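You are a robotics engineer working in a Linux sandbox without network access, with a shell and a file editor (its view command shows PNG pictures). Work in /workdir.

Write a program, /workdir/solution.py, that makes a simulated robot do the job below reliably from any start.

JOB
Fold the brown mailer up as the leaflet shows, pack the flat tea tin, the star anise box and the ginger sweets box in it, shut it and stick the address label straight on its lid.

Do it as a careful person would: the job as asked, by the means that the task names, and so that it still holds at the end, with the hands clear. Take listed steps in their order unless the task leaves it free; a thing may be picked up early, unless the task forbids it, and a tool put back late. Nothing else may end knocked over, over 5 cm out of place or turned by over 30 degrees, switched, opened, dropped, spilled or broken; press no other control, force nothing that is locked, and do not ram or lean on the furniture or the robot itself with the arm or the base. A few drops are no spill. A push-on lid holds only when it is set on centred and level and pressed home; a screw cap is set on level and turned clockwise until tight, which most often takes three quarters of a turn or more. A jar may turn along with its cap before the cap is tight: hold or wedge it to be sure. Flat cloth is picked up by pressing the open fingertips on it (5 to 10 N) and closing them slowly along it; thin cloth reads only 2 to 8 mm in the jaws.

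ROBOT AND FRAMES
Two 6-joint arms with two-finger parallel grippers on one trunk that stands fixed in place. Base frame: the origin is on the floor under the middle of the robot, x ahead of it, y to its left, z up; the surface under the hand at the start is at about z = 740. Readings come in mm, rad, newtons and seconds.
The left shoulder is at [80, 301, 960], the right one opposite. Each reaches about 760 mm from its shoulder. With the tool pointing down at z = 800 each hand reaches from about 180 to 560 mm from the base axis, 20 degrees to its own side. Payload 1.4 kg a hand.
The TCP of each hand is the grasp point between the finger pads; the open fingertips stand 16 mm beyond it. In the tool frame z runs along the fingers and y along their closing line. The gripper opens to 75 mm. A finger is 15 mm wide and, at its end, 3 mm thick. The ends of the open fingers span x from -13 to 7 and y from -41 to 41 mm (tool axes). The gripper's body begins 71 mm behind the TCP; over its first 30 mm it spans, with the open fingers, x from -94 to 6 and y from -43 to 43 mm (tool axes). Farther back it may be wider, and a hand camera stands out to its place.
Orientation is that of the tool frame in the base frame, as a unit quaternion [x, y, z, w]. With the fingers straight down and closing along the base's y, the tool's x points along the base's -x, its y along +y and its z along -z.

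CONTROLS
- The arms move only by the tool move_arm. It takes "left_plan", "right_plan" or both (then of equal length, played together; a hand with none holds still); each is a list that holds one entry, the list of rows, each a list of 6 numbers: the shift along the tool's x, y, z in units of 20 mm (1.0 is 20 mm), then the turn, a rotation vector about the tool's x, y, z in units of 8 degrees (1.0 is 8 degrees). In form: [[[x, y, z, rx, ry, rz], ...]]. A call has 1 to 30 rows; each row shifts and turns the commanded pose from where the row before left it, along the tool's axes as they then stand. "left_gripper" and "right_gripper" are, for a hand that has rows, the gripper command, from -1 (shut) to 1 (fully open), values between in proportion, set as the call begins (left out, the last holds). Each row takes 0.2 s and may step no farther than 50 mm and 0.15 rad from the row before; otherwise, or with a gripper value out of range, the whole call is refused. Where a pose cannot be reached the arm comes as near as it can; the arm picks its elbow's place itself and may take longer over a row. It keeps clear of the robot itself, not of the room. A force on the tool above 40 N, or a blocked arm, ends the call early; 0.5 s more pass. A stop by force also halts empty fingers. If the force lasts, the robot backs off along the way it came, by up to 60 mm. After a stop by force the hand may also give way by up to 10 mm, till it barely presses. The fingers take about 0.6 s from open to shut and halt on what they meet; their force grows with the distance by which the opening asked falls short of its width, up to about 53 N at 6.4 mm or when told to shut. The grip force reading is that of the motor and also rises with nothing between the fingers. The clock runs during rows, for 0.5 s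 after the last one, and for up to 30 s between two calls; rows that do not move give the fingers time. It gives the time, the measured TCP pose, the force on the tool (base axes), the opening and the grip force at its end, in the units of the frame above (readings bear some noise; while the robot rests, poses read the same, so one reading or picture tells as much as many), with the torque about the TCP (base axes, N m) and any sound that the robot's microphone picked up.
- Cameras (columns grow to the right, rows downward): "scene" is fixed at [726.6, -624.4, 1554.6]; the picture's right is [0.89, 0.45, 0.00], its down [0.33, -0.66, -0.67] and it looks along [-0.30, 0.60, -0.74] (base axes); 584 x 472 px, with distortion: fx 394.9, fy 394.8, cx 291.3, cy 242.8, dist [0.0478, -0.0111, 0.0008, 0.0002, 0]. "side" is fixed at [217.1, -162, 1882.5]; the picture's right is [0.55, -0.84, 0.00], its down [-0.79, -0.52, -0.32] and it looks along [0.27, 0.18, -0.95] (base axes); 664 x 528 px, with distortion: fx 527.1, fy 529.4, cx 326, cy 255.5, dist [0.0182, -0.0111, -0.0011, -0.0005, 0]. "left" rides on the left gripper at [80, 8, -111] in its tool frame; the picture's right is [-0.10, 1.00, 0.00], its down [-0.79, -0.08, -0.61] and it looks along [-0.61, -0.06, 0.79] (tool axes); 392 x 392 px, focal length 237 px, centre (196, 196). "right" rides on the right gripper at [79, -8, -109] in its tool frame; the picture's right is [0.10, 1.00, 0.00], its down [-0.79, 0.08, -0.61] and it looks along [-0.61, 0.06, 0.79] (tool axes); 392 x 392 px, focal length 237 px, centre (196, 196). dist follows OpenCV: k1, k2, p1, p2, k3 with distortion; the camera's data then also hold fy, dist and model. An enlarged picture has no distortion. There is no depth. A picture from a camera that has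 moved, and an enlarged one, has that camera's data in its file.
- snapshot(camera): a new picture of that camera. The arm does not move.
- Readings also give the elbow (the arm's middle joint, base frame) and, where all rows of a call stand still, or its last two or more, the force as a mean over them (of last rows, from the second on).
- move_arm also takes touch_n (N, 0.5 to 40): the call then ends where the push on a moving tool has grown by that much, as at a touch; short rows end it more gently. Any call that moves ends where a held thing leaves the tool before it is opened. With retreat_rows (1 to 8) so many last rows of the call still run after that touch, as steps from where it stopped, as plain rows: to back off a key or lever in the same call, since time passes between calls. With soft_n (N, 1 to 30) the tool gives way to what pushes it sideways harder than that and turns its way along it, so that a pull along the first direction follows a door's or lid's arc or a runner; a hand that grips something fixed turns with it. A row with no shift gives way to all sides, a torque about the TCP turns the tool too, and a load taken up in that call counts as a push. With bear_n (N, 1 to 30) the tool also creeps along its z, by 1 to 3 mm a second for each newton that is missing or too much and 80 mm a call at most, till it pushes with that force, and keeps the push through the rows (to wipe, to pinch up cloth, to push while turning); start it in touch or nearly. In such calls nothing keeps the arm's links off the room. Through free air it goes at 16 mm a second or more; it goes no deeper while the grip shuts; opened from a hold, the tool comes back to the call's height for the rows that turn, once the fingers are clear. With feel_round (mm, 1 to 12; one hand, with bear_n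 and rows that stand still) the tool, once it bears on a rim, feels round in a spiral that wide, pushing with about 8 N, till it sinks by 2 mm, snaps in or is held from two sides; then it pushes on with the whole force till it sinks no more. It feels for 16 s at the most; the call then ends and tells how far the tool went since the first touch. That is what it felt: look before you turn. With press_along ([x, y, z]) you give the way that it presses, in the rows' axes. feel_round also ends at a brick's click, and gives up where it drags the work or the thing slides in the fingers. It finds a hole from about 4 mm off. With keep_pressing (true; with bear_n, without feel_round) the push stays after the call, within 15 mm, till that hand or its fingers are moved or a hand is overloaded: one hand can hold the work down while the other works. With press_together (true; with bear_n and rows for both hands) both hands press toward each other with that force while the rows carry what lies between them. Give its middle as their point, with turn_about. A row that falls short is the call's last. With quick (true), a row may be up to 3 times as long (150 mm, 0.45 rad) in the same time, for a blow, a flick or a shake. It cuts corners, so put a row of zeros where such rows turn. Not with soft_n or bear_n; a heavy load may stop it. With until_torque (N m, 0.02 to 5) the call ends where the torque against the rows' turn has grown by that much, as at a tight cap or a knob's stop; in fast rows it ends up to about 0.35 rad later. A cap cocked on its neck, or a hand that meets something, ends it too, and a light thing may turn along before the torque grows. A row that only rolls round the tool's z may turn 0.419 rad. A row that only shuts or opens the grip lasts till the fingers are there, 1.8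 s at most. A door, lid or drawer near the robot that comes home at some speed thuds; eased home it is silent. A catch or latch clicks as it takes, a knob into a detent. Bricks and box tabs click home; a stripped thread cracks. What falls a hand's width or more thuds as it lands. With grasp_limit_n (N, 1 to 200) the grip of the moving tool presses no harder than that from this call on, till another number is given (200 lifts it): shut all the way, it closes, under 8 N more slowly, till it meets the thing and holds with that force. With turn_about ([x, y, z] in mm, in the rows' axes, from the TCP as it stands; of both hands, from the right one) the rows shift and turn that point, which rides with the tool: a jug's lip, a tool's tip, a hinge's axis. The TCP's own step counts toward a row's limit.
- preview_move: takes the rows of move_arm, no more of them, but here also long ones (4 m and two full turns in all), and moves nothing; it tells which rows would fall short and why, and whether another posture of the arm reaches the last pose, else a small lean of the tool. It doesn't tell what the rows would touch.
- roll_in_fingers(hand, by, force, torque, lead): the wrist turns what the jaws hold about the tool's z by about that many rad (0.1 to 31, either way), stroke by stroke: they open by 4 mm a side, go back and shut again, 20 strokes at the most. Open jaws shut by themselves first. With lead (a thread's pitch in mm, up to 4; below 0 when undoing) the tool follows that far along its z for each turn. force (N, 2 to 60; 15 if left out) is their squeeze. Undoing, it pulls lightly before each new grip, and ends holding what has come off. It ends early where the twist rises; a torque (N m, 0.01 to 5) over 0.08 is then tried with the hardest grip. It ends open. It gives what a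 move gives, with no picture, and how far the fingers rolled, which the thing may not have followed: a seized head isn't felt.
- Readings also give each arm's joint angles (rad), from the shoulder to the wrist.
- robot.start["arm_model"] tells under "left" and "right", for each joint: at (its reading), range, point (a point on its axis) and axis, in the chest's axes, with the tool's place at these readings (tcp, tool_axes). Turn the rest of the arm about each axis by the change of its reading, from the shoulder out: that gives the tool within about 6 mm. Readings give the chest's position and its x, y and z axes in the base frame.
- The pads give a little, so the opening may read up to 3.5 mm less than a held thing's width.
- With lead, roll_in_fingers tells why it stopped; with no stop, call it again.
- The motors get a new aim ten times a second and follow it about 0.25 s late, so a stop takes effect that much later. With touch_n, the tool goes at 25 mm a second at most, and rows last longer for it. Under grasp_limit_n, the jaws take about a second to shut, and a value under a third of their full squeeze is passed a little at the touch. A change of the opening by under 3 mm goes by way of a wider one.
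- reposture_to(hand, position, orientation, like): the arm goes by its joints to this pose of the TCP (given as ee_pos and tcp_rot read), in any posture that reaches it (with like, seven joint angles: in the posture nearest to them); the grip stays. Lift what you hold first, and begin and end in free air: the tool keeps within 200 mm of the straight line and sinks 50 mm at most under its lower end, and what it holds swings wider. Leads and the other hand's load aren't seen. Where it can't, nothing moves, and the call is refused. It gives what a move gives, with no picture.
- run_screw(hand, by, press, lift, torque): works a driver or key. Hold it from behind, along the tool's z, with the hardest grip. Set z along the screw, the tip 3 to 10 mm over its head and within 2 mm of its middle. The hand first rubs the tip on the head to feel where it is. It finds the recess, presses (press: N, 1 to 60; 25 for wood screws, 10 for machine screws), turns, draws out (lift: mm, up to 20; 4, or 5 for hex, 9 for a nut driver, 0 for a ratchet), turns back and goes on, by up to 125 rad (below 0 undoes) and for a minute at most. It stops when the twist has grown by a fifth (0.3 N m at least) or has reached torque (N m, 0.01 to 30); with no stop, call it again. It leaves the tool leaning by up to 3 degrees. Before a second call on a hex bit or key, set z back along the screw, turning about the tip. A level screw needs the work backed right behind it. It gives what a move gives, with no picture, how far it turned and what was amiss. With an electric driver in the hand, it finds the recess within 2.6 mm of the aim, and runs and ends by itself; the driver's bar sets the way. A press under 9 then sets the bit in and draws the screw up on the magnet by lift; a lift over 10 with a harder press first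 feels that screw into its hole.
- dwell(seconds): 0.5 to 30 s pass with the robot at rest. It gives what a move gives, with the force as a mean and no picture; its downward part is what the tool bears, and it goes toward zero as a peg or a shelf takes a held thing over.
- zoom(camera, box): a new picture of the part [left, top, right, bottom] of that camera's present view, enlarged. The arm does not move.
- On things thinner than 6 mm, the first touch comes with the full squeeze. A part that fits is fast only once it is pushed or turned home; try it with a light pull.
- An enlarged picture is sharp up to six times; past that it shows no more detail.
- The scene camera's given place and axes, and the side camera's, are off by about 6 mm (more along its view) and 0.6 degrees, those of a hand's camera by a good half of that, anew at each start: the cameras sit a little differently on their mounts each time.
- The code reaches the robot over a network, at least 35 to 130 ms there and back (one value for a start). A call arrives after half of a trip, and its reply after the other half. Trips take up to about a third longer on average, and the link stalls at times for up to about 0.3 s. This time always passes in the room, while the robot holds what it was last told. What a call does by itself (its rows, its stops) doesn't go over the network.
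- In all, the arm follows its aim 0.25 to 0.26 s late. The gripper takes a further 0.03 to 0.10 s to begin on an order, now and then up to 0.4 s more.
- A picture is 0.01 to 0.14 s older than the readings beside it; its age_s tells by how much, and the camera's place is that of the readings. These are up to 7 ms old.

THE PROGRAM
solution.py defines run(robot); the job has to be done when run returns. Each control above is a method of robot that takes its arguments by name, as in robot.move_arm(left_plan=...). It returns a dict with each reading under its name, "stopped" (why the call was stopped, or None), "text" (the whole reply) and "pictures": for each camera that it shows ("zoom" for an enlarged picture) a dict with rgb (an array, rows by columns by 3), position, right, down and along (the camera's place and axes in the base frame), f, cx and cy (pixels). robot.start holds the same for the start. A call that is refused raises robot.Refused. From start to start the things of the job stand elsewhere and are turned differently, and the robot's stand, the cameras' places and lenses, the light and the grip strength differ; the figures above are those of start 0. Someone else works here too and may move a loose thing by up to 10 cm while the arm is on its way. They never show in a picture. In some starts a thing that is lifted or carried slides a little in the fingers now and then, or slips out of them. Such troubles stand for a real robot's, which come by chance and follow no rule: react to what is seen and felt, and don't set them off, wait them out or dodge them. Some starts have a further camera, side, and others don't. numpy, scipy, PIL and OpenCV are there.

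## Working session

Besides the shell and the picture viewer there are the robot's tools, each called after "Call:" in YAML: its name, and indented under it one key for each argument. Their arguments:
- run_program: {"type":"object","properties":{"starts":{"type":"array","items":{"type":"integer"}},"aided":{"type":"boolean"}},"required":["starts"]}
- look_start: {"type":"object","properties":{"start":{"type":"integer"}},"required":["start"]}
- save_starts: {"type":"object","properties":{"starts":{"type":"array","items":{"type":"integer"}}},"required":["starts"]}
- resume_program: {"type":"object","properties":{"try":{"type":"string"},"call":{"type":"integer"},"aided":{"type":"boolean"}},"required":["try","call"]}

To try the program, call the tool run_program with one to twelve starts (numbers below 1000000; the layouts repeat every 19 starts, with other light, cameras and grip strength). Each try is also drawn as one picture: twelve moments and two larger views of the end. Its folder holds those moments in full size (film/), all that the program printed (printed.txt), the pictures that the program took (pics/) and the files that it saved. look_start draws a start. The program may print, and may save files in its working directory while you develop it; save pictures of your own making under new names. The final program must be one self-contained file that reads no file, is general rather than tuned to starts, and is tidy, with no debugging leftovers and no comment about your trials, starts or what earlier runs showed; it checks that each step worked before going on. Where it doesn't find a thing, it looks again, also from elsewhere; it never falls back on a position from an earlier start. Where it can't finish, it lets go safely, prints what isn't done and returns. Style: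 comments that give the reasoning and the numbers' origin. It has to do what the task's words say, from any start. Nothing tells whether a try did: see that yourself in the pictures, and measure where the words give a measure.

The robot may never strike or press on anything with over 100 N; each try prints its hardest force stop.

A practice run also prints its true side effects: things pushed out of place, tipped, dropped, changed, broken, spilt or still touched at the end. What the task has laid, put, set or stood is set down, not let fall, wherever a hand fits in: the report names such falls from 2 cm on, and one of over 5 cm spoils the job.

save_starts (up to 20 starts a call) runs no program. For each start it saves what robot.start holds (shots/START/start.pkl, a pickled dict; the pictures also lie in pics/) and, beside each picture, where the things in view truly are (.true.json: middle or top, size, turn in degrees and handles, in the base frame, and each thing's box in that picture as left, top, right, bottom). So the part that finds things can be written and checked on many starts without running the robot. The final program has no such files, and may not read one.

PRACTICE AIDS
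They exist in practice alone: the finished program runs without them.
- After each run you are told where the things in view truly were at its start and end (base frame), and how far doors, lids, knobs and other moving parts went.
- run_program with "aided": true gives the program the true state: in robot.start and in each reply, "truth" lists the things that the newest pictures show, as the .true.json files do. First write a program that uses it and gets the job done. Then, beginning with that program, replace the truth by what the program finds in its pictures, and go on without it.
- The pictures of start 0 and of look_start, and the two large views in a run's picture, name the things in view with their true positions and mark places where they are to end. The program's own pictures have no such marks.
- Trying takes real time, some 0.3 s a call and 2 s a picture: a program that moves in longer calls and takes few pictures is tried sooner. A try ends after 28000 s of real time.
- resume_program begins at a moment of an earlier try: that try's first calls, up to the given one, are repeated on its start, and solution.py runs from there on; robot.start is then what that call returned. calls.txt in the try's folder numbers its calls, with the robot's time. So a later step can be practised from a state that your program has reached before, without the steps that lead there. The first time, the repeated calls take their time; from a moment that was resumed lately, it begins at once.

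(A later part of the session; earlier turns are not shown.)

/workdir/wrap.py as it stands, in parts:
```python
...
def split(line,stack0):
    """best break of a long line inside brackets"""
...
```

View /workdir/v/end066.png

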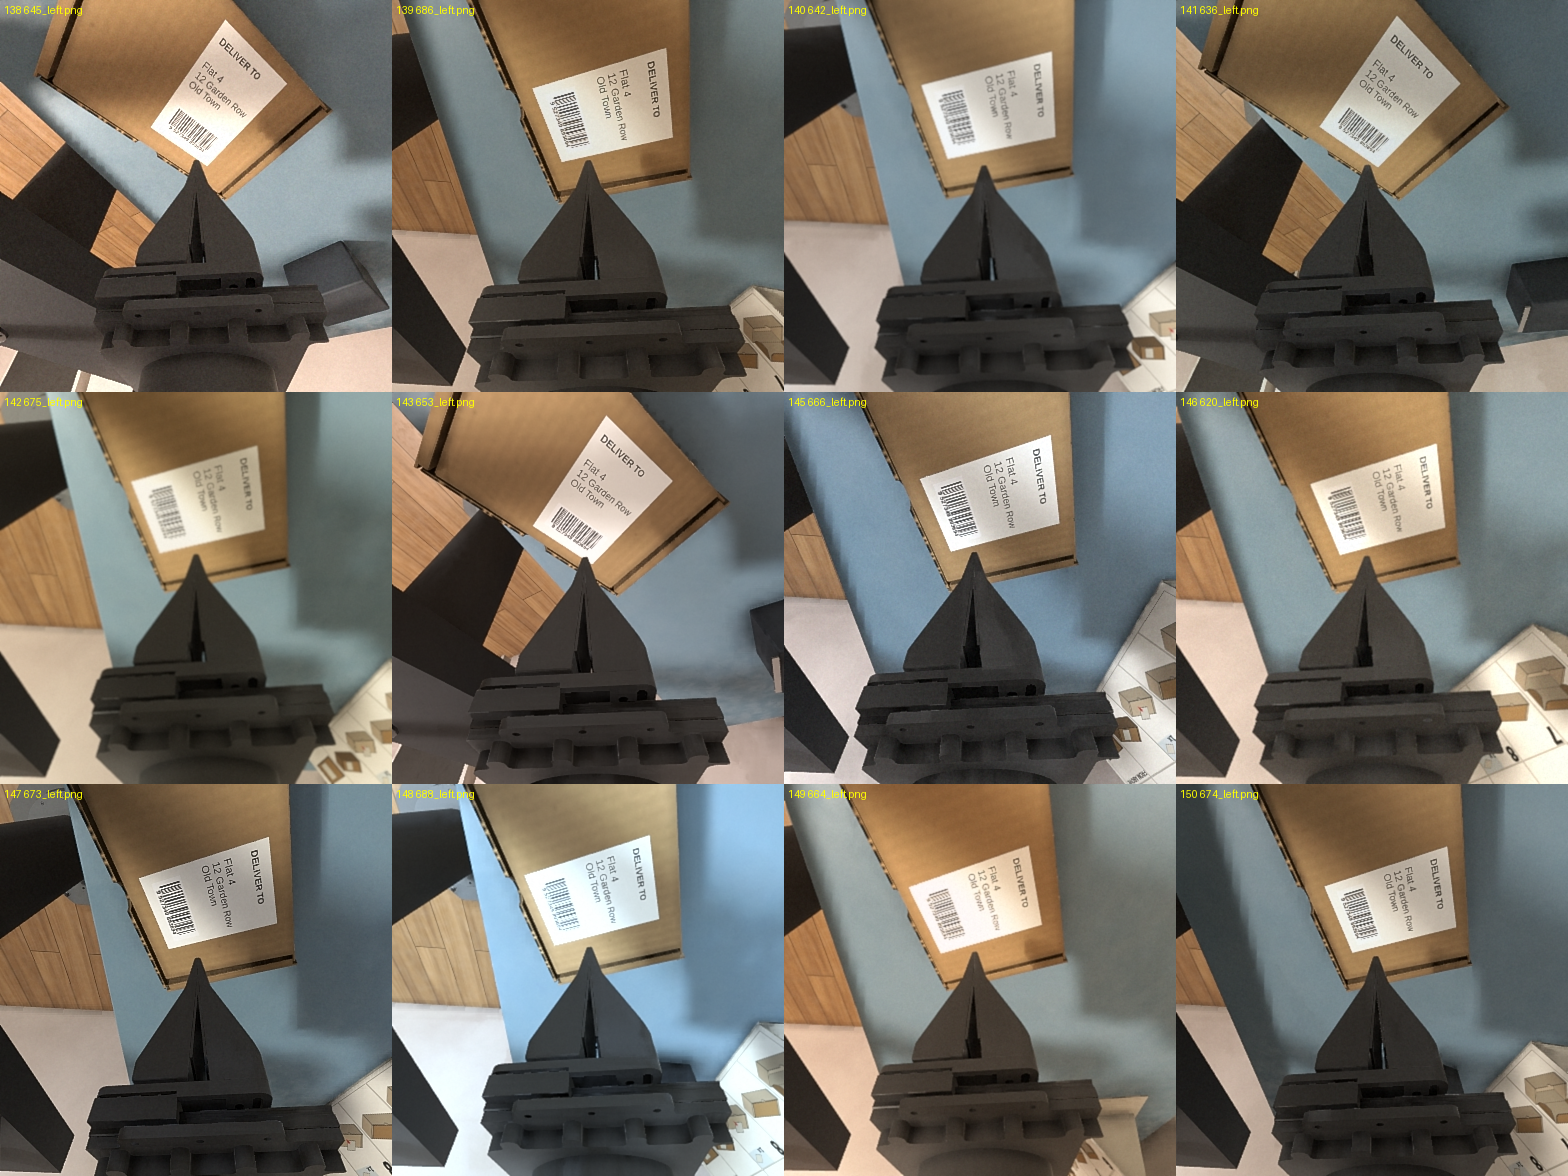

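```bash
cd /workdir && python3 - <<'E'
import glob,json
from PIL import Image, ImageDraw
import numpy as np
ps=sorted(glob.glob('runs/066_start138/pics/*_left.png'))
sel=[p for p in ps if 440<int(p.split('/')[-1][:3])<560]
print(len(ps),[p.split('/')[-1][:3] for p in sel])
sel=sel[-15:]
W=300
M=Image.new('RGB',(5*W,3*W))
for i,p in enumerate(sel):
    im=Image.open(p).convert('RGB').resize((W,W))
    ImageDraw.Draw(im).text((4,4),p.split('/')[-1],fill=(255,255,0))
    M.paste(im,(i%5*W,i//5*W))
M.save('v/pack138.png')
E
sed -n 1,480p solution.py
```

```text
55 ['465', '470', '482', '484', '497', '499', '511', '513', '539', '549']
"""Fold the brown mailer up, pack the three goods in it, shut it and stick the address label on its lid.

The hands truly lie some degrees off their readings, so both arms are first calibrated on pictures of the flat
blank. From then on the program keeps a model of the mailer: its place and the angle of each crease. Each stroke
is planned on that model, for the stance of the hand that has the most room, and the model is fitted to new
pictures after it; a step that fell short is repeated. The folds follow the leaflet: front and back up, ears in,
side walls rolled over them till the tabs click, goods in, wings in, flap tucked.

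Units are mm, degrees and newtons unless noted. Sizes of the things are measured on enlarged pictures.
"""

import itertools

import cv2
import numpy as np
from scipy import ndimage
from scipy.optimize import least_squares
from scipy.spatial import cKDTree
from scipy.spatial.transform import Rotation

X, Y, Z = np.eye(3)


# ---------------------------------------------------------------- poses (4 x 4 matrices, mm and degrees)

def unit(v):
    v = np.asarray(v, float)
    return v / np.linalg.norm(v)


def pose(position=(0, 0, 0), axes=np.eye(3)):
    T = np.zeros(np.broadcast_shapes(np.shape(position)[:-1], np.shape(axes)[:-2]) + (4, 4))
    T[..., :3, :3], T[..., :3, 3], T[..., 3, 3] = axes, position, 1
    return T


def spin(k, angles):
    """Rotations about the k-th axis by an array of angles (rad)."""
    R = np.zeros(np.shape(angles) + (3, 3))
    i, j = (k + 1) % 3, (k + 2) % 3
    R[..., k, k], R[..., i, i], R[..., j, i] = 1, np.cos(angles), np.sin(angles)
    R[..., j, j], R[..., i, j] = R[..., i, i], -R[..., j, i]
    return R


def turn(axis, degrees, about=(0, 0, 0)):
    """A turn about an axis through a point."""
    R = cv2.Rodrigues(unit(axis) * np.radians(degrees))[0]
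    return pose(np.asarray(about, float) - R @ about, R)


def twist(v):
    """The pose of a shift v[:3] (mm) and a rotation vector v[3:] (rad)."""
    return pose(v[:3], cv2.Rodrigues(np.array(v[3:6], float))[0])


def inverse(T):
    return pose(-T[:3, :3].T @ T[:3, 3], T[:3, :3].T)


def apply(T, points):
    return np.asarray(points, float) @ T[:3, :3].T + T[:3, 3]


def rotvec(R):
    return Rotation.from_matrix(R[:3, :3]).as_rotvec()


def heading(v):
    return np.degrees(np.arctan2(v[1], v[0]))


def toward(degrees, rise=0.0):
    """The unit vector with this heading that rises by so many degrees."""
    a, e = np.radians([degrees, rise])
    return np.array([np.cos(a) * np.cos(e), np.sin(a) * np.cos(e), np.sin(e)])


def wrap(degrees, period=360):
    return (degrees + period / 2) % period - period / 2


def level_pose(x, y, z, yaw):
    return pose((x, y, z)) @ turn(Z, yaw)


def spot_of(T):
    """Where a pose lies on the table: x, y and yaw."""
    return np.array([*T[:2, 3], heading(T[:3, 0])])


def blend(A, B, t):
    """The pose that lies the share t of the way from A to B."""
    D = inverse(A) @ B
    return A @ twist(t * np.r_[D[:3, 3], rotvec(D)])


def gap(A, B):
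    """How far apart two poses are: mm, degrees."""
    D = inverse(A) @ B
    return np.linalg.norm(D[:3, 3]), np.degrees(np.linalg.norm(rotvec(D)))


def within(A, B, mm, degrees):
    return max(np.divide(gap(A, B), (mm, degrees))) < 1


# ---------------------------------------------------------------- the arm's linkage
# Lengths and ranges are those of robot.start["arm_model"]. The angles here are: swing about z, three
# pitches, the wrist's lean and its roll; the left and the right arm read them with mirrored signs.

UPPER_ARM, FOREARM, WRIST_LINK, ELBOW_CRANK = 264.0, 252.23, 74.0, 0.2402
WRIST_TO_TCP = np.array([44.0, 0.0, 166.3])
SHOULDER_OUT, SHOULDER_Z = 20.0, 960.0
ARM_BASE = {"left": np.array([60.0, 300.0, 0.0]), "right": np.array([60.0, -300.0, 0.0])}
JOINT_LOW = np.array([-2.58, -1.536, 0.035, -1.536, -1.536, -2.059])
JOINT_HIGH = np.array([2.58, 2.059, 3.054, 1.536, 1.536, 2.059])
STRAIGHT_DOWN = np.diag([-1.0, 1.0, -1.0])


def linkage(side, q):
    """The tool's pose, and a point and the axis of each joint, for one set of joint angles or many."""
    swung = spin(2, q[..., 0])
    upper = swung @ spin(1, q[..., 1])
    fore = upper @ spin(1, q[..., 2] - ELBOW_CRANK)
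    pitched = fore @ spin(1, q[..., 3] + ELBOW_CRANK - np.pi)
    R = pitched @ spin(0, q[..., 4]) @ spin(2, q[..., 5]) @ STRAIGHT_DOWN
    links = [SHOULDER_Z * swung[..., 2], SHOULDER_OUT * swung[..., 0], UPPER_ARM * upper[..., 2],
             FOREARM * fore[..., 2], -WRIST_LINK * pitched[..., 2], 0 * R[..., 2]]
    points = ARM_BASE[side] + np.cumsum(np.stack(links, -2), -2)
    axes = np.stack([swung[..., 2]] + 3 * [swung[..., 1]] + [pitched[..., 0], -R[..., 2]], -2)
    return pose(points[..., 5, :] + R @ WRIST_TO_TCP, R), points, axes


def joints_for(side, T):
    """The joint angles for tool poses, and the least room (degrees) that a joint has left; below 0 it is out of reach."""
    x, y, z = np.moveaxis(T[..., :3, 3] - T[..., :3, :3] @ WRIST_TO_TCP - ARM_BASE[side], -1, 0)
    swing = np.arctan2(y, x)
    M = spin(2, -swing) @ T[..., :3, :3] @ STRAIGHT_DOWN
    pitch, roll = np.arctan2(M[..., 0, 2], M[..., 2, 2]), np.arctan2(M[..., 1, 0], M[..., 1, 1])
    lean = -np.arcsin(np.clip(M[..., 1, 2], -1, 1))
    r = np.hypot(x, y) - SHOULDER_OUT + WRIST_LINK * np.sin(pitch)
    h = z - SHOULDER_Z + WRIST_LINK * np.cos(pitch)
    cosine = (r * r + h * h - UPPER_ARM ** 2 - FOREARM ** 2) / (2 * UPPER_ARM * FOREARM)
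    bend = np.arccos(np.clip(cosine, -1, 1))
    shoulder = np.pi / 2 - np.arctan2(h, r) - np.arctan2(FOREARM * np.sin(bend), UPPER_ARM + FOREARM * np.cos(bend))
    elbow = bend + ELBOW_CRANK
    q = np.stack([swing, shoulder, elbow, pitch + np.pi - shoulder - elbow, lean, roll], -1)
    stretch = bend - 0.15 - 3 * np.maximum(cosine - 1, 0)
    return q, np.degrees(np.minimum(np.minimum(q - JOINT_LOW, JOINT_HIGH - q).min(-1), stretch))


# ---------------------------------------------------------------- the mailer
# Its frame: the origin lies on the table under the middle of the floor panel, x runs to the right wall,
# y to the back wall. Outlines and creases are measured on an enlarged picture of the flat blank.

TABLE_Z = 740.0
CARD = 2.8


def both_halves(half):
    return half + [(-x, y) for x, y in half[::-1] if x]


def cut_blank():
    """Each panel by name: its parent, a point on its crease, the crease's axis and its outline."""
    panels = {
        "floor": (None, None, None, both_halves([(93.3, -59.1), (93.3, 59.1)])),
        "front": ("floor", (0, -59.1), -X, both_halves(
            [(0, -117), (5.5, -118.5), (9.5, -122.5), (11, -127.9), (90.5, -127.9), (90.5, -59.1)])),
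        "back": ("floor", (0, 59.1), X, both_halves([(90.5, 59.1), (90.5, 128.3)])),
        "lid": ("back", (0, 128.3), X, both_halves([(82.7, 128.3), (82.7, 242.8)])),
        "flap": ("lid", (0, 242.8), X, both_halves(
            [(77.3, 242.8), (77.3, 283.5), (75.6, 291.9), (70.9, 299.1), (63.7, 303.8), (55.3, 305.5)])),
    }
    ear = [(90.5, 62.3), (141, 62.3), (144.5, 65.7), (144.5, 110.2), (120, 123.9), (90.5, 126)]
    for s, side in ((1, "right"), (-1, "left")):
        for name, parent, crease, outline in (
                ("front ear", "front", 90.0, [(x, -y) for x, y in ear[::-1]]),
                ("back ear", "back", 90.0, ear),
                ("wall", "floor", 93.3, [(93.3, -60.5), (162.5, -60.5), (162.5, 60.5), (93.3, 60.5)]),
                ("rim", side + " wall", 162.5, [(162.5, -56.5), (169.1, -56.3), (169.1, 56.3), (162.5, 56.5)]),
                ("liner", side + " rim", 169.1, [(169.1, -56.3), (235.7, -53.7), (235.7, 53.7), (169.1, 56.3)]),
                ("wing", "lid", 81.4, [(82.7, 130.6), (92, 132), (102, 136), (112, 142.5), (121.5, 151.5),
                                       (131, 163), (141.7, 179.5), (141.7, 215.3), (82.7, 236.3)])):
            panels[side + " " + name] = (parent, (s * crease, 0), -s * Y, [(s * x, y) for x, y in outline[::s]])
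    return panels


PANELS = cut_blank()


def folded(angles):
    """For each panel the move from its place in the flat blank to its place at these crease angles."""
    moves = {"floor": np.eye(4)}
    for name, (parent, crease, axis, _) in PANELS.items():
        if parent:
            moves[name] = moves[parent] @ turn(axis, angles.get(name, 0.0), (*crease, CARD / 2))
    return moves


def depth_in(panel, spot):
    """How far a spot of the flat blank lies inside a panel's outline; below 0 outside it."""
    return cv2.pointPolygonTest(np.array(PANELS[panel][3], np.float32), (float(spot[0]), float(spot[1])), True)


def panel_at(spot):
    return max(PANELS, key=lambda name: depth_in(name, spot))


def panel_rims(spacing):
    """Points along all the panels' outlines in the flat blank, their outward normals and their panels' numbers."""
    rims = []
    for k, (*_, outline) in enumerate(PANELS.values()):
        corners = np.c_[outline, np.zeros(len(outline))]
        for a, b in zip(corners, np.roll(corners, -1, 0)):
            n = int(round(np.linalg.norm(b - a) / spacing))
            rims += [(a + (i + 0.5) / n * (b - a), unit(np.cross(b - a, Z)), k) for i in range(n)]
    return [np.array(column) for column in zip(*rims)]


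def cut_edges():
    """Points along the flat blank's cut edge, on its upper face, and their outward normals."""
    points, normals, _ = panel_rims(4.0)
    free = np.array([max(depth_in(name, p + d * n) for name in PANELS for d in (1, 8)) < 0 for p, n in zip(points, normals)])
    # The liners' tabs jut out of the outline here.
    at_tab = (abs(points[:, 0]) > 235) & (abs(abs(points[:, 1]) - 31) < 14)
    return points[free & ~at_tab] + CARD * Z, normals[free & ~at_tab]


BLANK_EDGE = cut_edges()
# Spots that are a finger's width clear of all cuts and creases.
PRESS_SPOTS = np.array([(x, y) for name in PANELS for x in range(-225, 226, 15) for y in range(-120, 300, 15)
                        if depth_in(name, (x, y)) > 16], float)


# ---------------------------------------------------------------- pictures

class View:
    """A picture without lens distortion, and the pose of its camera (x right, y down, z ahead)."""

    def __init__(self, picture, gains=1.0):
        self.K = np.array([[picture["f"], 0, picture["cx"] - 0.5],
                           [0, picture.get("fy", picture["f"]), picture["cy"] - 0.5], [0, 0, 1.0]])
        self.rgb = np.asarray(np.multiply(picture["rgb"], gains), np.float32)
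        if picture.get("dist") is not None:
            self.rgb = cv2.undistort(self.rgb, self.K, np.array(picture["dist"], float))
        self.size = np.array(self.rgb.shape[1::-1])
        self.tones = tones(cv2.GaussianBlur(self.rgb, (0, 0), 0.7))
        axes = np.c_[picture["right"], picture["down"], picture["along"]]
        self.given = pose(picture["position"], Rotation.from_matrix(axes).as_matrix())
        self.camera = self.given

    def project(self, points, camera=None):
        M = self.K @ inverse(self.camera if camera is None else camera)[:3]
        u, v, w = M[:, :3] @ np.reshape(points, (-1, 3)).T + M[:, 3:]
        return np.where(w > 1, np.array([u, v]) / np.maximum(w, 1), -999).T.reshape(np.shape(points)[:-1] + (2,))

    def rays(self, pixels):
        pixels = np.asarray(pixels, float)
        local = np.concatenate([(pixels - self.K[:2, 2]) / np.diag(self.K)[:2], np.ones_like(pixels[..., :1])], -1)
        return local @ self.camera[:3, :3].T / np.linalg.norm(local, axis=-1, keepdims=True)

    def sample(self, pixels):
        """The colours at a 2-D array of pixels; black outside the picture."""
        return cv2.remap(self.rgb, np.clip(pixels, -9, 9999).astype(np.float32), None, cv2.INTER_LINEAR)

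    def tones_at(self, pixels):
        """Brightness, warmth and tint at a 2-D array of pixels; not a number where the picture doesn't show them."""
        return np.moveaxis(cv2.remap(self.tones, np.clip(pixels, -9, 9999).astype(np.float32), None, cv2.INTER_LINEAR,
                                     borderValue=3 * [np.nan]), -1, 0)

    def hide_behind(self, corners):
        pixels, mask = self.project(corners), np.zeros(self.tones.shape[:2], np.uint8)
        if (pixels != -999).all():
            cv2.fillConvexPoly(mask, cv2.convexHull(pixels.astype(np.int32)), 1)
            self.tones[cv2.dilate(mask, np.ones((19, 19), np.uint8)) > 0] = np.nan

    def hide(self, middles, radii):
        """Blot out what these balls cover."""
        columns, rows = self.size
        rays = self.rays(np.stack(np.meshgrid(np.arange(1.5, columns + 2, 4), np.arange(1.5, rows + 2, 4)), -1))
        away = middles - self.camera[:3, 3]
        tangents = np.sum(away ** 2, 1) - radii ** 2
        # The balls round a hand's own camera are left out.
        covered = (rays @ away[tangents > 1600].T > np.sqrt(tangents[tangents > 1600])).any(-1)
        covered = ndimage.binary_dilation(covered)
        self.tones[np.kron(covered, np.ones((4, 4), bool))[:rows, :columns]] = np.nan


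def tones(rgb):
    """Brightness, warmth (red over blue) and tint (green over the other two) as logarithms.

    A shadow changes only the first, and a camera's cast adds the same to all things.
    """
    r, g, b = np.moveaxis(np.log(rgb + 4), -1, 0)
    return np.stack([(r + g + b) / 3, r - b, g - (r + b) / 2], -1)


def ramp(value, none, full):
    return np.clip((value - none) / (full - none), 0, 1)


def card_on_table(view, points, normals, camera, reach):
    """Seek the step from card to table across each model edge point, up to reach pixels off.

    Returns the pixels found, the edges' normals in the picture and which of them are clear steps.
    """
    at = view.project(points, camera)
    along = view.project(points + np.cross(Z, normals), camera) - at
    across = np.c_[along[:, 1], -along[:, 0]] / (np.linalg.norm(along, axis=1, keepdims=True) + 1e-9)
    across *= np.sign(np.sum(across * (view.project(points + normals, camera) - at), 1, keepdims=True))
    pad = 10
    offsets = np.arange(-2 * reach - pad, 2 * reach + pad + 1) * 0.5
    rgb = view.sample(at[:, None] + across[:, None] * offsets[:, None])
    warm = tones(ndimage.uniform_filter1d(rgb, 3, axis=1))[..., 1]
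    inner, outer = warm[:, :-2 * pad], warm[:, 2 * pad:]
    # Red less most of blue is near zero both on the table and on the card's dark cut face.
    brown = rgb[..., 0] - 0.8 * rgb[..., 2]
    fall = -ndimage.gaussian_filter1d(brown, 1.5, axis=1, order=1)
    score = np.where((inner > 0.22) & (outer < 0.1) & (inner - outer > 0.5), fall[:, pad:-pad], 0)
    best = pad + np.argmax(score * (1 - 0.3 * abs(offsets[pad:-pad]) / reach), 1)
    a, b, c = (fall[np.arange(len(at)), best + k] for k in (-1, 0, 1))
    found = (score.max(1) > 1) & (b >= a) & (b >= c)
    shift = offsets[best] + 0.25 * (c - a) / np.maximum(2 * b - a - c, 1e-6)
    return at + across * np.where(found, shift, 0)[:, None], across, found


def camera_from_blank(view, camera, reaches):
    """Refine a camera's pose in the flat blank's frame. Returns it with its information matrix, or None."""
    points, normals = BLANK_EDGE
    for reach in reaches:
        pixels, across, found = card_on_table(view, points, normals, camera, reach)
        if found.sum() < 60:
            return None

        def misfit(v):
            off = np.sum((view.project(points[found], camera @ twist(v)) - pixels[found]) * across[found], 1)
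            return np.r_[off, 0.02 * reach * v * [1, 1, 1, 100, 100, 100]]

        fit = least_squares(misfit, np.zeros(6), loss="cauchy", f_scale=reach / 5, x_scale=[1, 1, 1, .005, .005, .005])
        camera = camera @ twist(fit.x)
    close = abs(fit.fun[:-6]) < 0.3 * reaches[-1]
    if close.sum() < max(80, 0.8 * len(close)):
        return None
    # Neighbouring edge points err alike, so each counts as good to half a pixel only.
    jacobian = fit.jac[:-6][close] / 0.5
    return camera, jacobian.T @ jacobian


# ---------------------------------------------------------------- finding things by their outlines

class Look:
    """How a thing shows: points on its upper rim, their outward normals, how deep its sides go, and a test of
    the tones just inside and just outside the rim. The thing's frame lies on the table."""

    def __init__(self, points, normals, depth, test, size, period=360):
        self.points, self.normals, self.depth, self.test = points, normals, depth, test
        self.size, self.period = size, period
        self.per_mm = np.degrees(1 / np.linalg.norm(points[:, :2], axis=1).mean())

    def rim(self, view):
        return self.points, self.normals

    def match(self, view, spots, yaw, z, width, shares, most):
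        """For each spot, how much of the rim passes the test when sampled at these shares of a width to either side."""
        points, normals = self.rim(view)
        R, stride = spin(2, np.radians(yaw)), 1 + len(points) // most
        rim, normals = points[::stride] @ R.T + np.c_[spots, np.full(len(spots), z)][:, None], normals[::stride] @ R.T
        # A side that faces the camera is part of the thing's outline down to its foot.
        rim[..., 2] -= self.depth * (np.einsum("ijk,jk->ij", view.camera[:3, 3] - rim, normals) > 0)
        pixels = view.project(rim)
        across = view.project(rim + width * normals) - pixels
        # Colours bleed over some three pixels.
        across *= np.maximum(1, 3 / (np.hypot(across[..., :1], across[..., 1:]) + 1e-9))
        passed = [self.test(view.tones_at(pixels - s * across), view.tones_at(pixels + s * across)) for s in shares]
        return np.nan_to_num(passed).mean((0, 2))

    def refine(self, views, x, y, yaw, z=TABLE_Z):
        """Climb to the best match. Returns its pose, and the share of the rim that each view shows there."""
        around = np.array([(i, j) for i in range(-2, 3) for j in range(-2, 3)])
        for step in np.geomspace(self.size / 3, 0.3, 7):
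            spots, yaws = (x, y) + step * around, yaw + step * self.per_mm * np.arange(-2, 3)
            shares = np.array([[self.match(view, spots, a, z, 2.5 * step, (0.3, 0.65, 1), 120) for a in yaws]
                               for view in views])
            i, j = np.unravel_index(shares.sum(0).argmax(), shares.shape[1:])
            (x, y), yaw = spots[j], yaws[i]
        return level_pose(x, y, z, yaw), shares[:, i, j]

    def seek(self, views, low, high, yaws=None, z=TABLE_Z):
        """Search a stretch of the table, and refine the three likeliest places."""
        spots = np.stack(np.meshgrid(*(np.arange(a, b + 1, self.size) for a, b in zip(low, high))), -1).reshape(-1, 2)
        yaws = np.arange(*(yaws or (0, self.period)), self.size * self.per_mm)
        # A first pass at three turns thins the spots out.
        for tried, keep in ((yaws[len(yaws) // 6::len(yaws) // 3], 500), (yaws, None)):
            shares = np.array([sum(self.match(view, spots, a, z, self.size, [0.7], 40) for view in views) for a in tried])
            order = np.argsort(-shares.max(0))[:keep]
            spots, shares = spots[order], shares[:, order]
        found = []
        for _ in range(3):
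            i, j = np.unravel_index(shares.argmax(), shares.shape)
            found.append(self.refine(views, *spots[j], yaws[i], z))
            shares[np.ix_(abs(wrap(yaws - yaws[i], self.period)) < 40,
                          np.linalg.norm(spots - spots[j], axis=1) < 3 * self.size)] = 0
        return max(found, key=lambda f: f[1].sum())


def rectangle(width, length, T, spacing=6.0):
    """Points along a rectangle that lies round the origin of T, and their outward normals."""
    sides = [(s * a / 2 * n + t * b * np.cross(Z, n), s * n) for n, a, b in ((X, width, length), (Y, length, width))
             for s in (1, -1) for t in np.linspace(-0.42, 0.42, int(b / spacing))]
    points, normals = map(np.array, zip(*sides))
    return apply(T, points), normals @ T[:3, :3].T


# In tones, the table is cool (warmth under 0), white paper is about 0.13 warm and the card about 0.55.
# Each test gives 0 to 1 for the tones just inside and just outside a rim.
def card_edge(inner, outer):
    return ramp(inner[1] - outer[1], 0.3, 0.65) * ramp(abs(inner[2] - 0.06), 0.2, 0.12)


def feeder_edge(inner, outer):
    """The white label against the dark feeder or the table."""
    white = ramp(inner[0] - outer[0], 0.1, 0.7) * ramp(abs(inner[1] - 0.13), 0.3, 0.2)
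    return white * ramp(np.hypot(outer[1], 2 * outer[2]), 0.5, 0.35)


def paper_edge(inner, outer):
    """The white label against the card or the table."""
    white = ramp(inner[0] - outer[0], 0.05, 0.25) * ramp(abs(inner[1] - 0.15), 0.27, 0.17)
    return white * ramp(abs(outer[1] - inner[1]), 0.06, 0.16)


def leaflet_edge(inner, outer):
    """The cream sheet against the table."""
    return ramp(inner[1] - outer[1], 0.08, 0.22) * ramp(inner[1], 0.42, 0.32) * ramp(inner[0] - outer[0], -0.1, 0.25)


def colour_edge(hue, vivid):
    """A test for the rim of a thing of this hue (degrees from warm toward green) that lies at least this far from grey.

    Sheen and overexposure bleach a top and turn its hue by up to 17 degrees.
    """
    def strength(tone):
        u, v = tone[1] - 0.13, 2.5 * tone[2]
        return ramp(np.hypot(u, v), 0.45 * vivid, vivid) * ramp(abs(np.degrees(np.arctan2(v, u)) - hue), 27, 17)

    return lambda inner, outer: np.maximum(strength(inner) - strength(outer), 0)


# Width, length and height. A good's frame lies under the middle of its base, with y along its length.
GOODS = {"star anise box": np.array([46.0, 75.0, 16.0]), "ginger sweets box": np.array([48.0, 80.0, 16.0]),
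         "flat tea tin": np.array([52.0, 85.0, 17.0])}
GOOD_COLOURS = {"star anise box": (-45, 0.85), "ginger sweets box": (48, 0.9), "flat tea tin": (98, 0.5)}
# The label's frame lies at its middle, with y toward the end that still sticks to the feeder.
LABEL_SIZE, LABEL_ON_FEEDER = (60.0, 90.0), pose(75 * Z)
# The leaflet's frame lies at the middle of its lower edge, with y toward its back.
LEAFLET_SHEET = turn(X, 61) @ pose(151 * Y)

LOOKS = {"blank": Look(*BLANK_EDGE, 0, card_edge, 22),
         "feeder": Look(*rectangle(*LABEL_SIZE, LABEL_ON_FEEDER), 0, feeder_edge, 10),
         "label": Look(*rectangle(*LABEL_SIZE, np.eye(4)), 0, paper_edge, 8),
         "leaflet": Look(*rectangle(420, 302, LEAFLET_SHEET, 15), 0, leaflet_edge, 20),
         **{name: Look(*rectangle(w, n, pose(h * Z)), h, colour_edge(*GOOD_COLOURS[name]), 9, 180)
            for name, (w, n, h) in GOODS.items()}}


# ---------------------------------------------------------------- where a hand truly is

TIP = np.array([2.0, 0.0, 16.0])
# N m per rad, from how far each joint trails its aim under a known force.
JOINT_STIFFNESS = np.array([300.0, 400.0, 250.0, 22.0, 18.0, 10.0])


def gravity_torques(T, points, axes):
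    """The torque (N m) of the arm's own weight at each joint, from rough masses of its links."""
    masses = np.array([0.0, 1.5, 1.0, 0.5, 0.4, 0.55])[:, None]
    p = np.moveaxis(points, -2, 0)
    centres = np.stack([p[0], (p[1] + p[2]) / 2, (p[2] + p[3]) / 2, 0.3 * p[3] + 0.7 * p[4] + 50 * axes[..., 4, :],
                        p[4], T[..., :3, :] @ (-44, 0, -95, 1)], -2)
```

View /workdir/v/pack138.png

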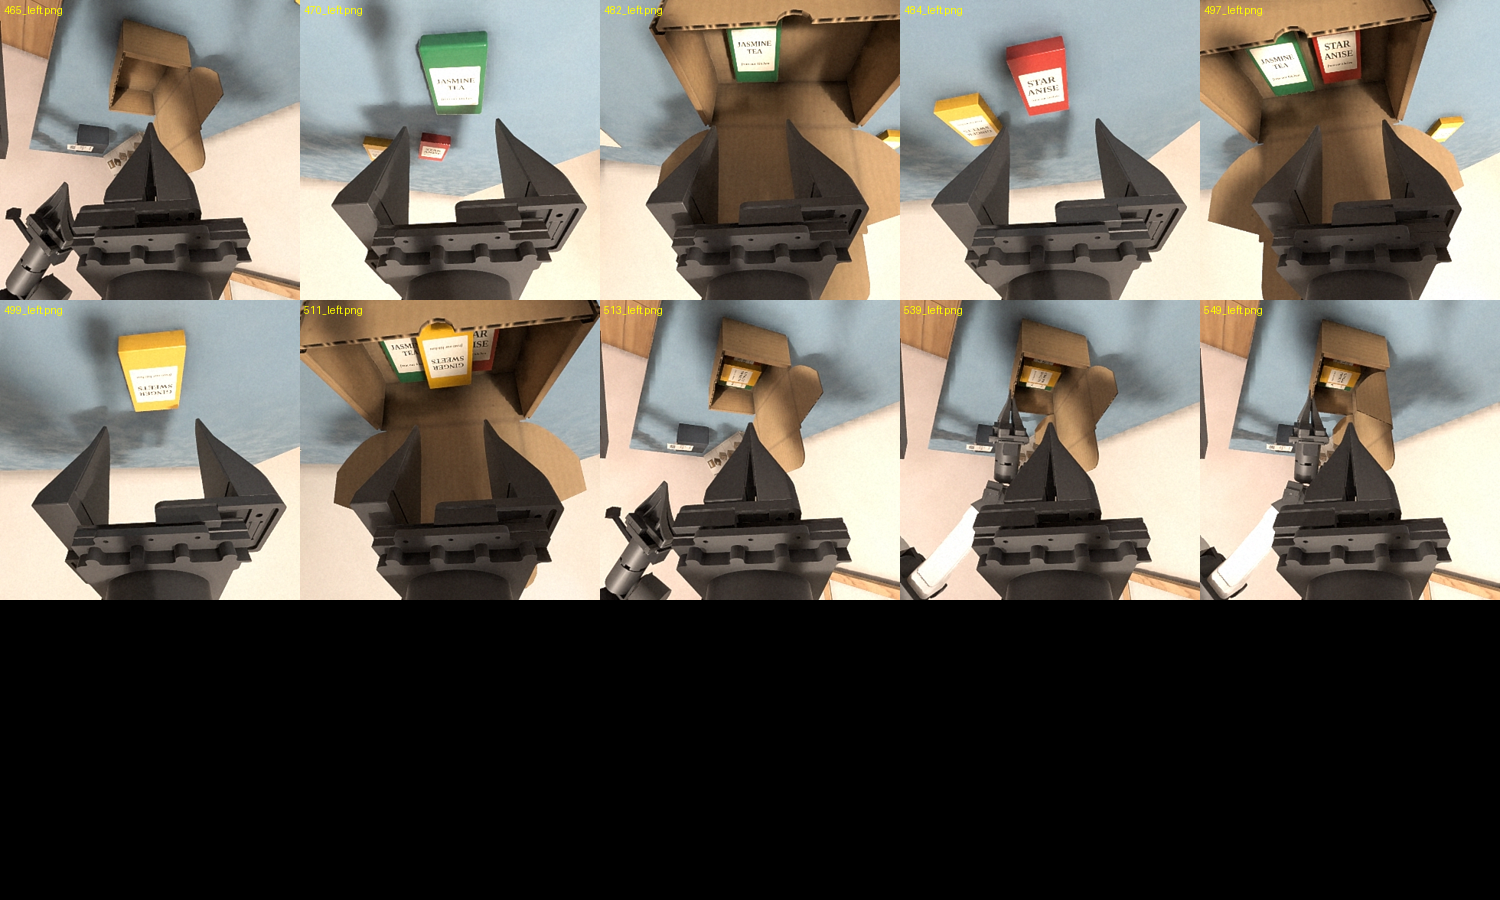

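```bash
cd /workdir && cmp solution.py /tmp/solution_v1.py && echo same; grep -n "note" solution.py; awk '/^# -+ the label|^# -+ the address label/{f=1} f' solution.py | head -0; grep -n "^# ----" solution.py; sed -n '2040,2325p' solution.py
```

```text
same
9:Units are mm, degrees and newtons unless noted. Sizes of the things are measured on enlarged pictures.
1061:        """Undo a hold, which is noted as the opening that frees it and the shifts that lead away from it."""
24:# ---------------------------------------------------------------- poses (4 x 4 matrices, mm and degrees)
108:# ---------------------------------------------------------------- the arm's linkage
153:# ---------------------------------------------------------------- the mailer
237:# ---------------------------------------------------------------- pictures
351:# ---------------------------------------------------------------- finding things by their outlines
468:# ---------------------------------------------------------------- where a hand truly is
581:# ---------------------------------------------------------------- keeping clear
723:# ---------------------------------------------------------------- following the mailer in pictures
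884:# ---------------------------------------------------------------- moving
1090:# ---------------------------------------------------------------- looking round
1303:# ---------------------------------------------------------------- what the hands do to the card
1482:# ---------------------------------------------------------------- the goods
1690:# ---------------------------------------------------------------- folding the tray
1938:# ---------------------------------------------------------------- shutting the lid
2051:# ---------------------------------------------------------------- the label
2196:# ---------------------------------------------------------------- the job
        self.let_go(side)
        self.let_go(OTHER[side])
        self.look({"lid": lid, "flap": flap})

    def press_lid(self, side):
        """Press a lid home whose flap is already in the box."""
        states = [self.bent(lid=a, flap=180 - a) for a in np.linspace(self.angles["lid"], 92, 4)]
        self.sweep(side, [(0, 215)], states, (8, 20))
        self.look({"lid": 90, "flap": 90})


# ---------------------------------------------------------------- the label

# Where the leaflet's view from above has it.
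LABEL_ON_LID = pose((20, 0, 70.5))
HOVER = pose(25 * Z)
# The jaws pinch the end that juts out of the feeder. That end stays straight, and the paper bends 18 mm farther on.
LABEL_PINCH, LABEL_BEND = -33.0, -15.0


def label_pinch(tilt, skew, flip):
    """The hand's pose in the frame of a label that lies flat but for its pinched end."""
    return turn(X, -tilt, LABEL_BEND * Y) @ hand(LABEL_PINCH * Y, toward(90 + skew), flip * X)


def label_raised(slope):
    """The shift of the pinched end when the label stands on its far edge at this slope."""
    return pose((LABEL_SIZE[1] / 2 - LABEL_BEND) * (Y + toward(-90, slope)))


def label_slope(pinch):
    """The label hangs 7 degrees steeper than the jaws."""
    return np.degrees(np.arccos(abs(pinch[2, 1]))) + 7


class Labeller(Closer):
    """The feeder stands on the right, so the right hand brings the label while the left one watches and presses."""

    def spot_feeder(self):
        """Look at the feeder from close by, and tell whether the label is on it."""
        side, near = "right", self.things["feeder"] @ LABEL_ON_FEEDER
        view = self.watch(side, near[:3, 3], near[:3, 3] + 215 * Z + 95 * unit((ARM_BASE[side] - near[:3, 3]) * (1, 1, 0)))
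        *spot, yaw = spot_of(near)
        T, shares = LOOKS["feeder"].seek([view], np.add(spot, -110), np.add(spot, 110), (yaw - 60, yaw + 60))
        if shares[0] > 0.5:
            self.things["feeder"] = T
        return shares[0] > 0.5

    def label_offset(self, expected):
        """How the label lies off its expected pose, within its plane, as the left hand sees it; None if it doesn't."""
        for viewpoint in ((-10, 60, 230), (-70, 130, 270)):
            view = self.watch("left", expected[:3, 3], expected[:3, 3] + viewpoint)
            view.camera = pose(TABLE_Z * Z) @ inverse(expected) @ view.camera
            T, shares = LOOKS["label"].seek([view], (-32, -32), (32, 32), (-45, 46))
            if shares[0] > 0.4:
                return pose(-TABLE_Z * Z) @ T
        return None

    def peel_label(self):
        """Peel the label off the feeder. Returns the hand's pose in its frame for laying it."""
        side, label, goal = "right", self.things["feeder"] @ LABEL_ON_FEEDER, self.place @ LABEL_ON_LID
        # The lower finger goes under the jutting end and raises it to the hand's tilt; only then do the jaws shut.
        openings = (32, 32, 24, 8, 0, 0, 0, 0)

        def way(take, lay, *grasp):
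            T, upper, pinch = label_pinch(take, *grasp), toward(90, 90 - take), label_pinch(lay, *grasp)
            tip = apply(T, TIP)
            lower = [(0, -57, -7), (0, -33, -7), tip - 5 * Z, tip, tip + Z]
            poses = [label @ pose(at + opening / 2 * upper - tip) @ T for at, opening in zip(lower, openings)]
            hover = goal @ HOVER @ label_raised(label_slope(pinch))
            return poses + [label @ pose((0, 22, 75)) @ T, hover @ pinch, goal @ pinch]

        self.label_waits = False
        choices = list(itertools.product((40, 48, 56, 64), (22, 31, 40, 48), range(-24, 65, 8), (1, -1)))
        poses = self.best(side, [way(*choice) for choice in choices], openings, "take the label", ["lid", "feeder"],
                          [(skew / 60) ** 2 + abs(take - lay) / 80 + (lay > 40) for take, lay, skew, _ in choices])
        self.travel(side, poses[0], opening=openings[0], margin=25)
        for T, opening in zip(poses[1:5], openings[1:]):
            self.go(side, T, opening=opening, step=7, grasp_limit_n=200)
        self.go(side, *(pose(z * Z + z * z / 250 * label[:3, 1]) @ poses[4] for z in (10, 25, 45)), poses[5], step=6)
        return inverse(goal) @ poses[-1]

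    def hover_label(self, pinch):
        """Hold the label over its place on the lid. Returns the pose at which it should then hang."""
        hover, slope = self.place @ LABEL_ON_LID @ HOVER, label_slope(pinch)
        # It hangs up to 75 mm below the fingers, and would take the box along if it touched its side.
        low_air = block(pose(TABLE_Z * Z), (200, -1000, 0), (1000, 1000, 115))
        self.travel("right", hover @ label_raised(slope) @ pinch, margin=40, avoid={"low air": low_air})
        return hover @ turn(X, -slope, LABEL_SIZE[1] / 2 * Y)

    def fetch_label(self):
        """Bring the label over the lid. Returns the hand's pose in its frame, and how it has shifted in the fingers."""
        if not self.spot_feeder():
            self.survey("right", ["feeder"])
            self.spot_feeder()
        for _ in range(4):
            pinch = self.peel_label()
            self.look(busy="right")
            offset = self.label_offset(self.hover_label(pinch))
            if offset is not None:
                return pinch, offset
            self.park("left")
            if not self.spot_feeder():
                break
        raise Trouble("the label is not in the fingers")

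    def stick_label(self):
        """Lay the label once the box is seen to lie still, press it on all over, and see that it lies straight."""
        pinch, offset = self.fetch_label()
        for _ in range(4):
            if self.stayed(6, 3, busy="right"):
                break
            self.hover_label(pinch)
        self.lay_label(self.place @ LABEL_ON_LID, inverse(offset), pinch)
        for _ in range(3):
            self.dab("left", self.place @ LABEL_ON_LID, [(x, y) for y in (38, 20, 0, -22, -38) for x in (21, 0, -21)])
            self.let_go("left")
            if self.stayed(20, 10):
                break
        self.ensure("lid", 84, self.press_lid, "left", wish=87)
        offset = self.label_offset(self.place @ LABEL_ON_LID)
        self.park("left")
        if offset is None or not within(offset, np.eye(4), 15, 8):
            raise Trouble("the label does not lie straight on the lid")

    def lay_label(self, goal, correction, pinch):
        """Set the label's far edge on the lid, lower the rest, and let go while the other hand pins it."""
        side, aim = "right", goal @ correction
        self.go(side, aim @ HOVER @ label_raised(label_slope(pinch)) @ pinch)
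        self.go(side, *(aim @ label_raised(a) @ pinch for a in np.linspace(label_slope(pinch), 1, 6)), step=6)
        self.dab(OTHER[side], goal, [(0, 32), (0, 12), (0, -6)])
        self.go(side, aim @ pose(-4 * Y) @ pinch, opening=9)
        self.go(side, aim @ pose((0, -20, -4)) @ pinch, aim @ pose((0, -45, 5)) @ pinch, step=6)
        self.park(side)

    def dab(self, side, frame, spots):
        """Press on these spots one after another, and stay on the last. Wiping would drag the box along."""
        if side in self.holding:
            T = self.arms[side].pose
            self.go(side, T, pose(14 * Z) @ T)
        else:
            pressed = pose(apply(frame, (*spots[0], 0)) - STANCES @ TIP, STANCES)
            last = frame[:3, :2] @ np.subtract(spots[-1], spots[0])
            above, T, _ = self.best(side, np.stack([pose(v) @ pressed for v in (25 * Z, 0 * Z, last)], 1), 0,
                                    "press the label", ["lid"], 3 * STANCES[:, 2, 2])
            self.travel(side, above, opening=0)
        path = []
        for spot in spots:
            T = pose(apply(frame, (*spot, 0)) - T[:3, :3] @ TIP, T[:3, :3])
            # The arm cuts corners, so it waits for a row above each spot.
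            aloft = 2 * [pose(14 * Z) @ T]
            path += [*aloft, T, *3 * [pressing(side, T, -7 * Z)], T, *aloft]
        self.go(side, *path[:-3], step=22)
        self.holding[side] = 0, [0 * Z, 30 * Z]


# ---------------------------------------------------------------- the job

class Job(Labeller):
    """The steps of the job, in their order."""

    def get_bearings(self):
        """Find everything and calibrate both arms on the blank; if that is moved meanwhile, begin again."""
        for attempt in range(3):
            self.place = None
            for arm in self.arms.values():
                arm.forget()
            try:
                self.park("right", "left")
                self.find_blank()
                for side in SIDES:
                    # While the table is unknown the hand stays high and near the body.
                    self.calibrate(side, PERCH[side] + (30, -150, -110), PERCH[side] + (210, 150, -10), 3)
                    self.survey(side, list(GOODS) if side == "left" else ["feeder", "leaflet"])
                    self.park(side)
                for side in SIDES:
                    middle = (self.place[:3, 3] + WORK_PLACE[:3, 3]) / 2
                    self.calibrate(side, middle + (-220, -220, 45), middle + (220, 220, 160), 10)
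                    self.park(side)
                if self.stayed(2.5, 1):
                    return self.centre_frame()
                raise Trouble("the blank does not lie still")
            except Trouble:
                if attempt == 2:
                    raise

    def raise_walls(self):
        self.ensure("back", 30, self.start_back, "left")
        self.ensure("front", 38, self.push_front, "left", 105)
        self.ensure("front", 77, self.push_front, "left", 149)
        # Once its ears are turned in the back can't be creased any farther, and under 83 degrees they block the rims.
        self.push_back("left", 149)
        self.ensure("back", 78, self.push_back, "left", 149, wish=85)

    def turn_ears_in(self):
        self.fold_ears("right")
        self.fold_ears("left")

    def clear_liners_way(self, side):
        """A back that leans outward lifts its ear into the rim's way, and a wing that is bent forward catches the liner."""
        if not self.locked:
            self.square_back(side)
        for _ in range(2):
            wing_tip = apply(folded(self.angles)[side + " wing"], (SIGN[side] * 141.7, 190, CARD))
            if wing_tip[1] < 54:
                self.square_back(side)
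            elif self.angles["back"] < 83:
                self.push_back(side, 94)

    def lock_side(self, side):
        self.ensure(side + " wall", 28, self.raise_side, side)
        for _ in range(3):
            self.clear_liners_way(side)
            self.roll_liner(side)
            if side + " liner" in self.locked:
                return
        raise Trouble(f"the {side} liner's tabs did not click into their slots")

    def fold_left(self):
        self.lock_side("left")

    def fold_right(self):
        """The left hand, still astride the finished wall, holds the box for the other one."""
        self.set_opening("left", 0)
        self.park("right")
        # The right hand has to get in low between the feeder and the box.
        feeder = [obstacle(name, self.things["feeder"]) for name in ("feeder", "label")]
        lane = list(itertools.product((240, 280, 320), (-20, -70), (10, 70)))
        place = max((pose(y * Y) @ WORK_PLACE for y in range(0, 91, 10)),
                    key=lambda T: min(52, *(o.distance(apply(T, lane)).min() for o in feeder)))
        self.carry("left", [place], {"right wall": 10})
        self.lock_side("right")
        self.locked["front"] = 89.0
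        self.park("right")
        self.carry("left", [PACK_PLACE])
        self.let_go("left")
        self.look()

    def pack_goods(self):
        for name, spot in PACKED.items():
            self.transfer(name, [self.place @ pose(spot)], 100 - spot[2])
        self.look()

    def shut(self):
        self.turn_wings_in(144)
        self.ensure("lid", 82, self.close_lid, "left", wish=87)

    def close_lid(self, side):
        """Tuck the flap in or, where its tip is already behind the front wall, only press the lid down."""
        flap_tip = apply(folded(self.angles)["flap"], (0, 305, 0))
        if flap_tip[1] > -68 and flap_tip[2] < 64:
            return self.press_lid(side)
        # The box has to be held unless the flap lies about level, so that the push on it goes down into the table.
        if self.angles["lid"] + self.angles["flap"] > 78:
            self.park(OTHER[side])
            self.look()
        elif OTHER[side] not in self.holding:
            self.grip_front(OTHER[side], [self.bent(flap=75)])
        self.ensure("flap", 46, self.bend_flap, side)
        self.tuck(side)

    def give_up(self):
        """Set down what is carried, let go of the mailer and get the hands clear."""
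        for side, arm in self.arms.items():
            try:
                if side == self.carrying:
                    self.go(side, pose((TABLE_Z - apply(arm.pose, TIP)[2]) * Z) @ arm.pose, step=8, touch_n=8)
                    self.go(side, pose(4 * Z) @ arm.goal, opening=arm.opening + 10)
                self.park(side)
            except (Trouble, self.robot.Refused) as trouble:
                print(f"The {side} hand stays where it is: {trouble}.")


def run(robot):
    job = Job(robot)
    steps = {"finding the things": [job.get_bearings],
             "folding the mailer up": [job.lay_out, job.raise_walls, job.turn_ears_in, job.fold_left, job.fold_right],
             "packing it": [job.pack_goods], "shutting it": [job.shut], "sticking the label on": [job.stick_label]}
    try:
        for name in list(steps):
            for step in steps[name]:
                step()
            del steps[name]
    except (Trouble, robot.Refused) as trouble:
        job.give_up()
        print(f"Stopped, as {trouble}. Not done: {', '.join(steps)}.")
```

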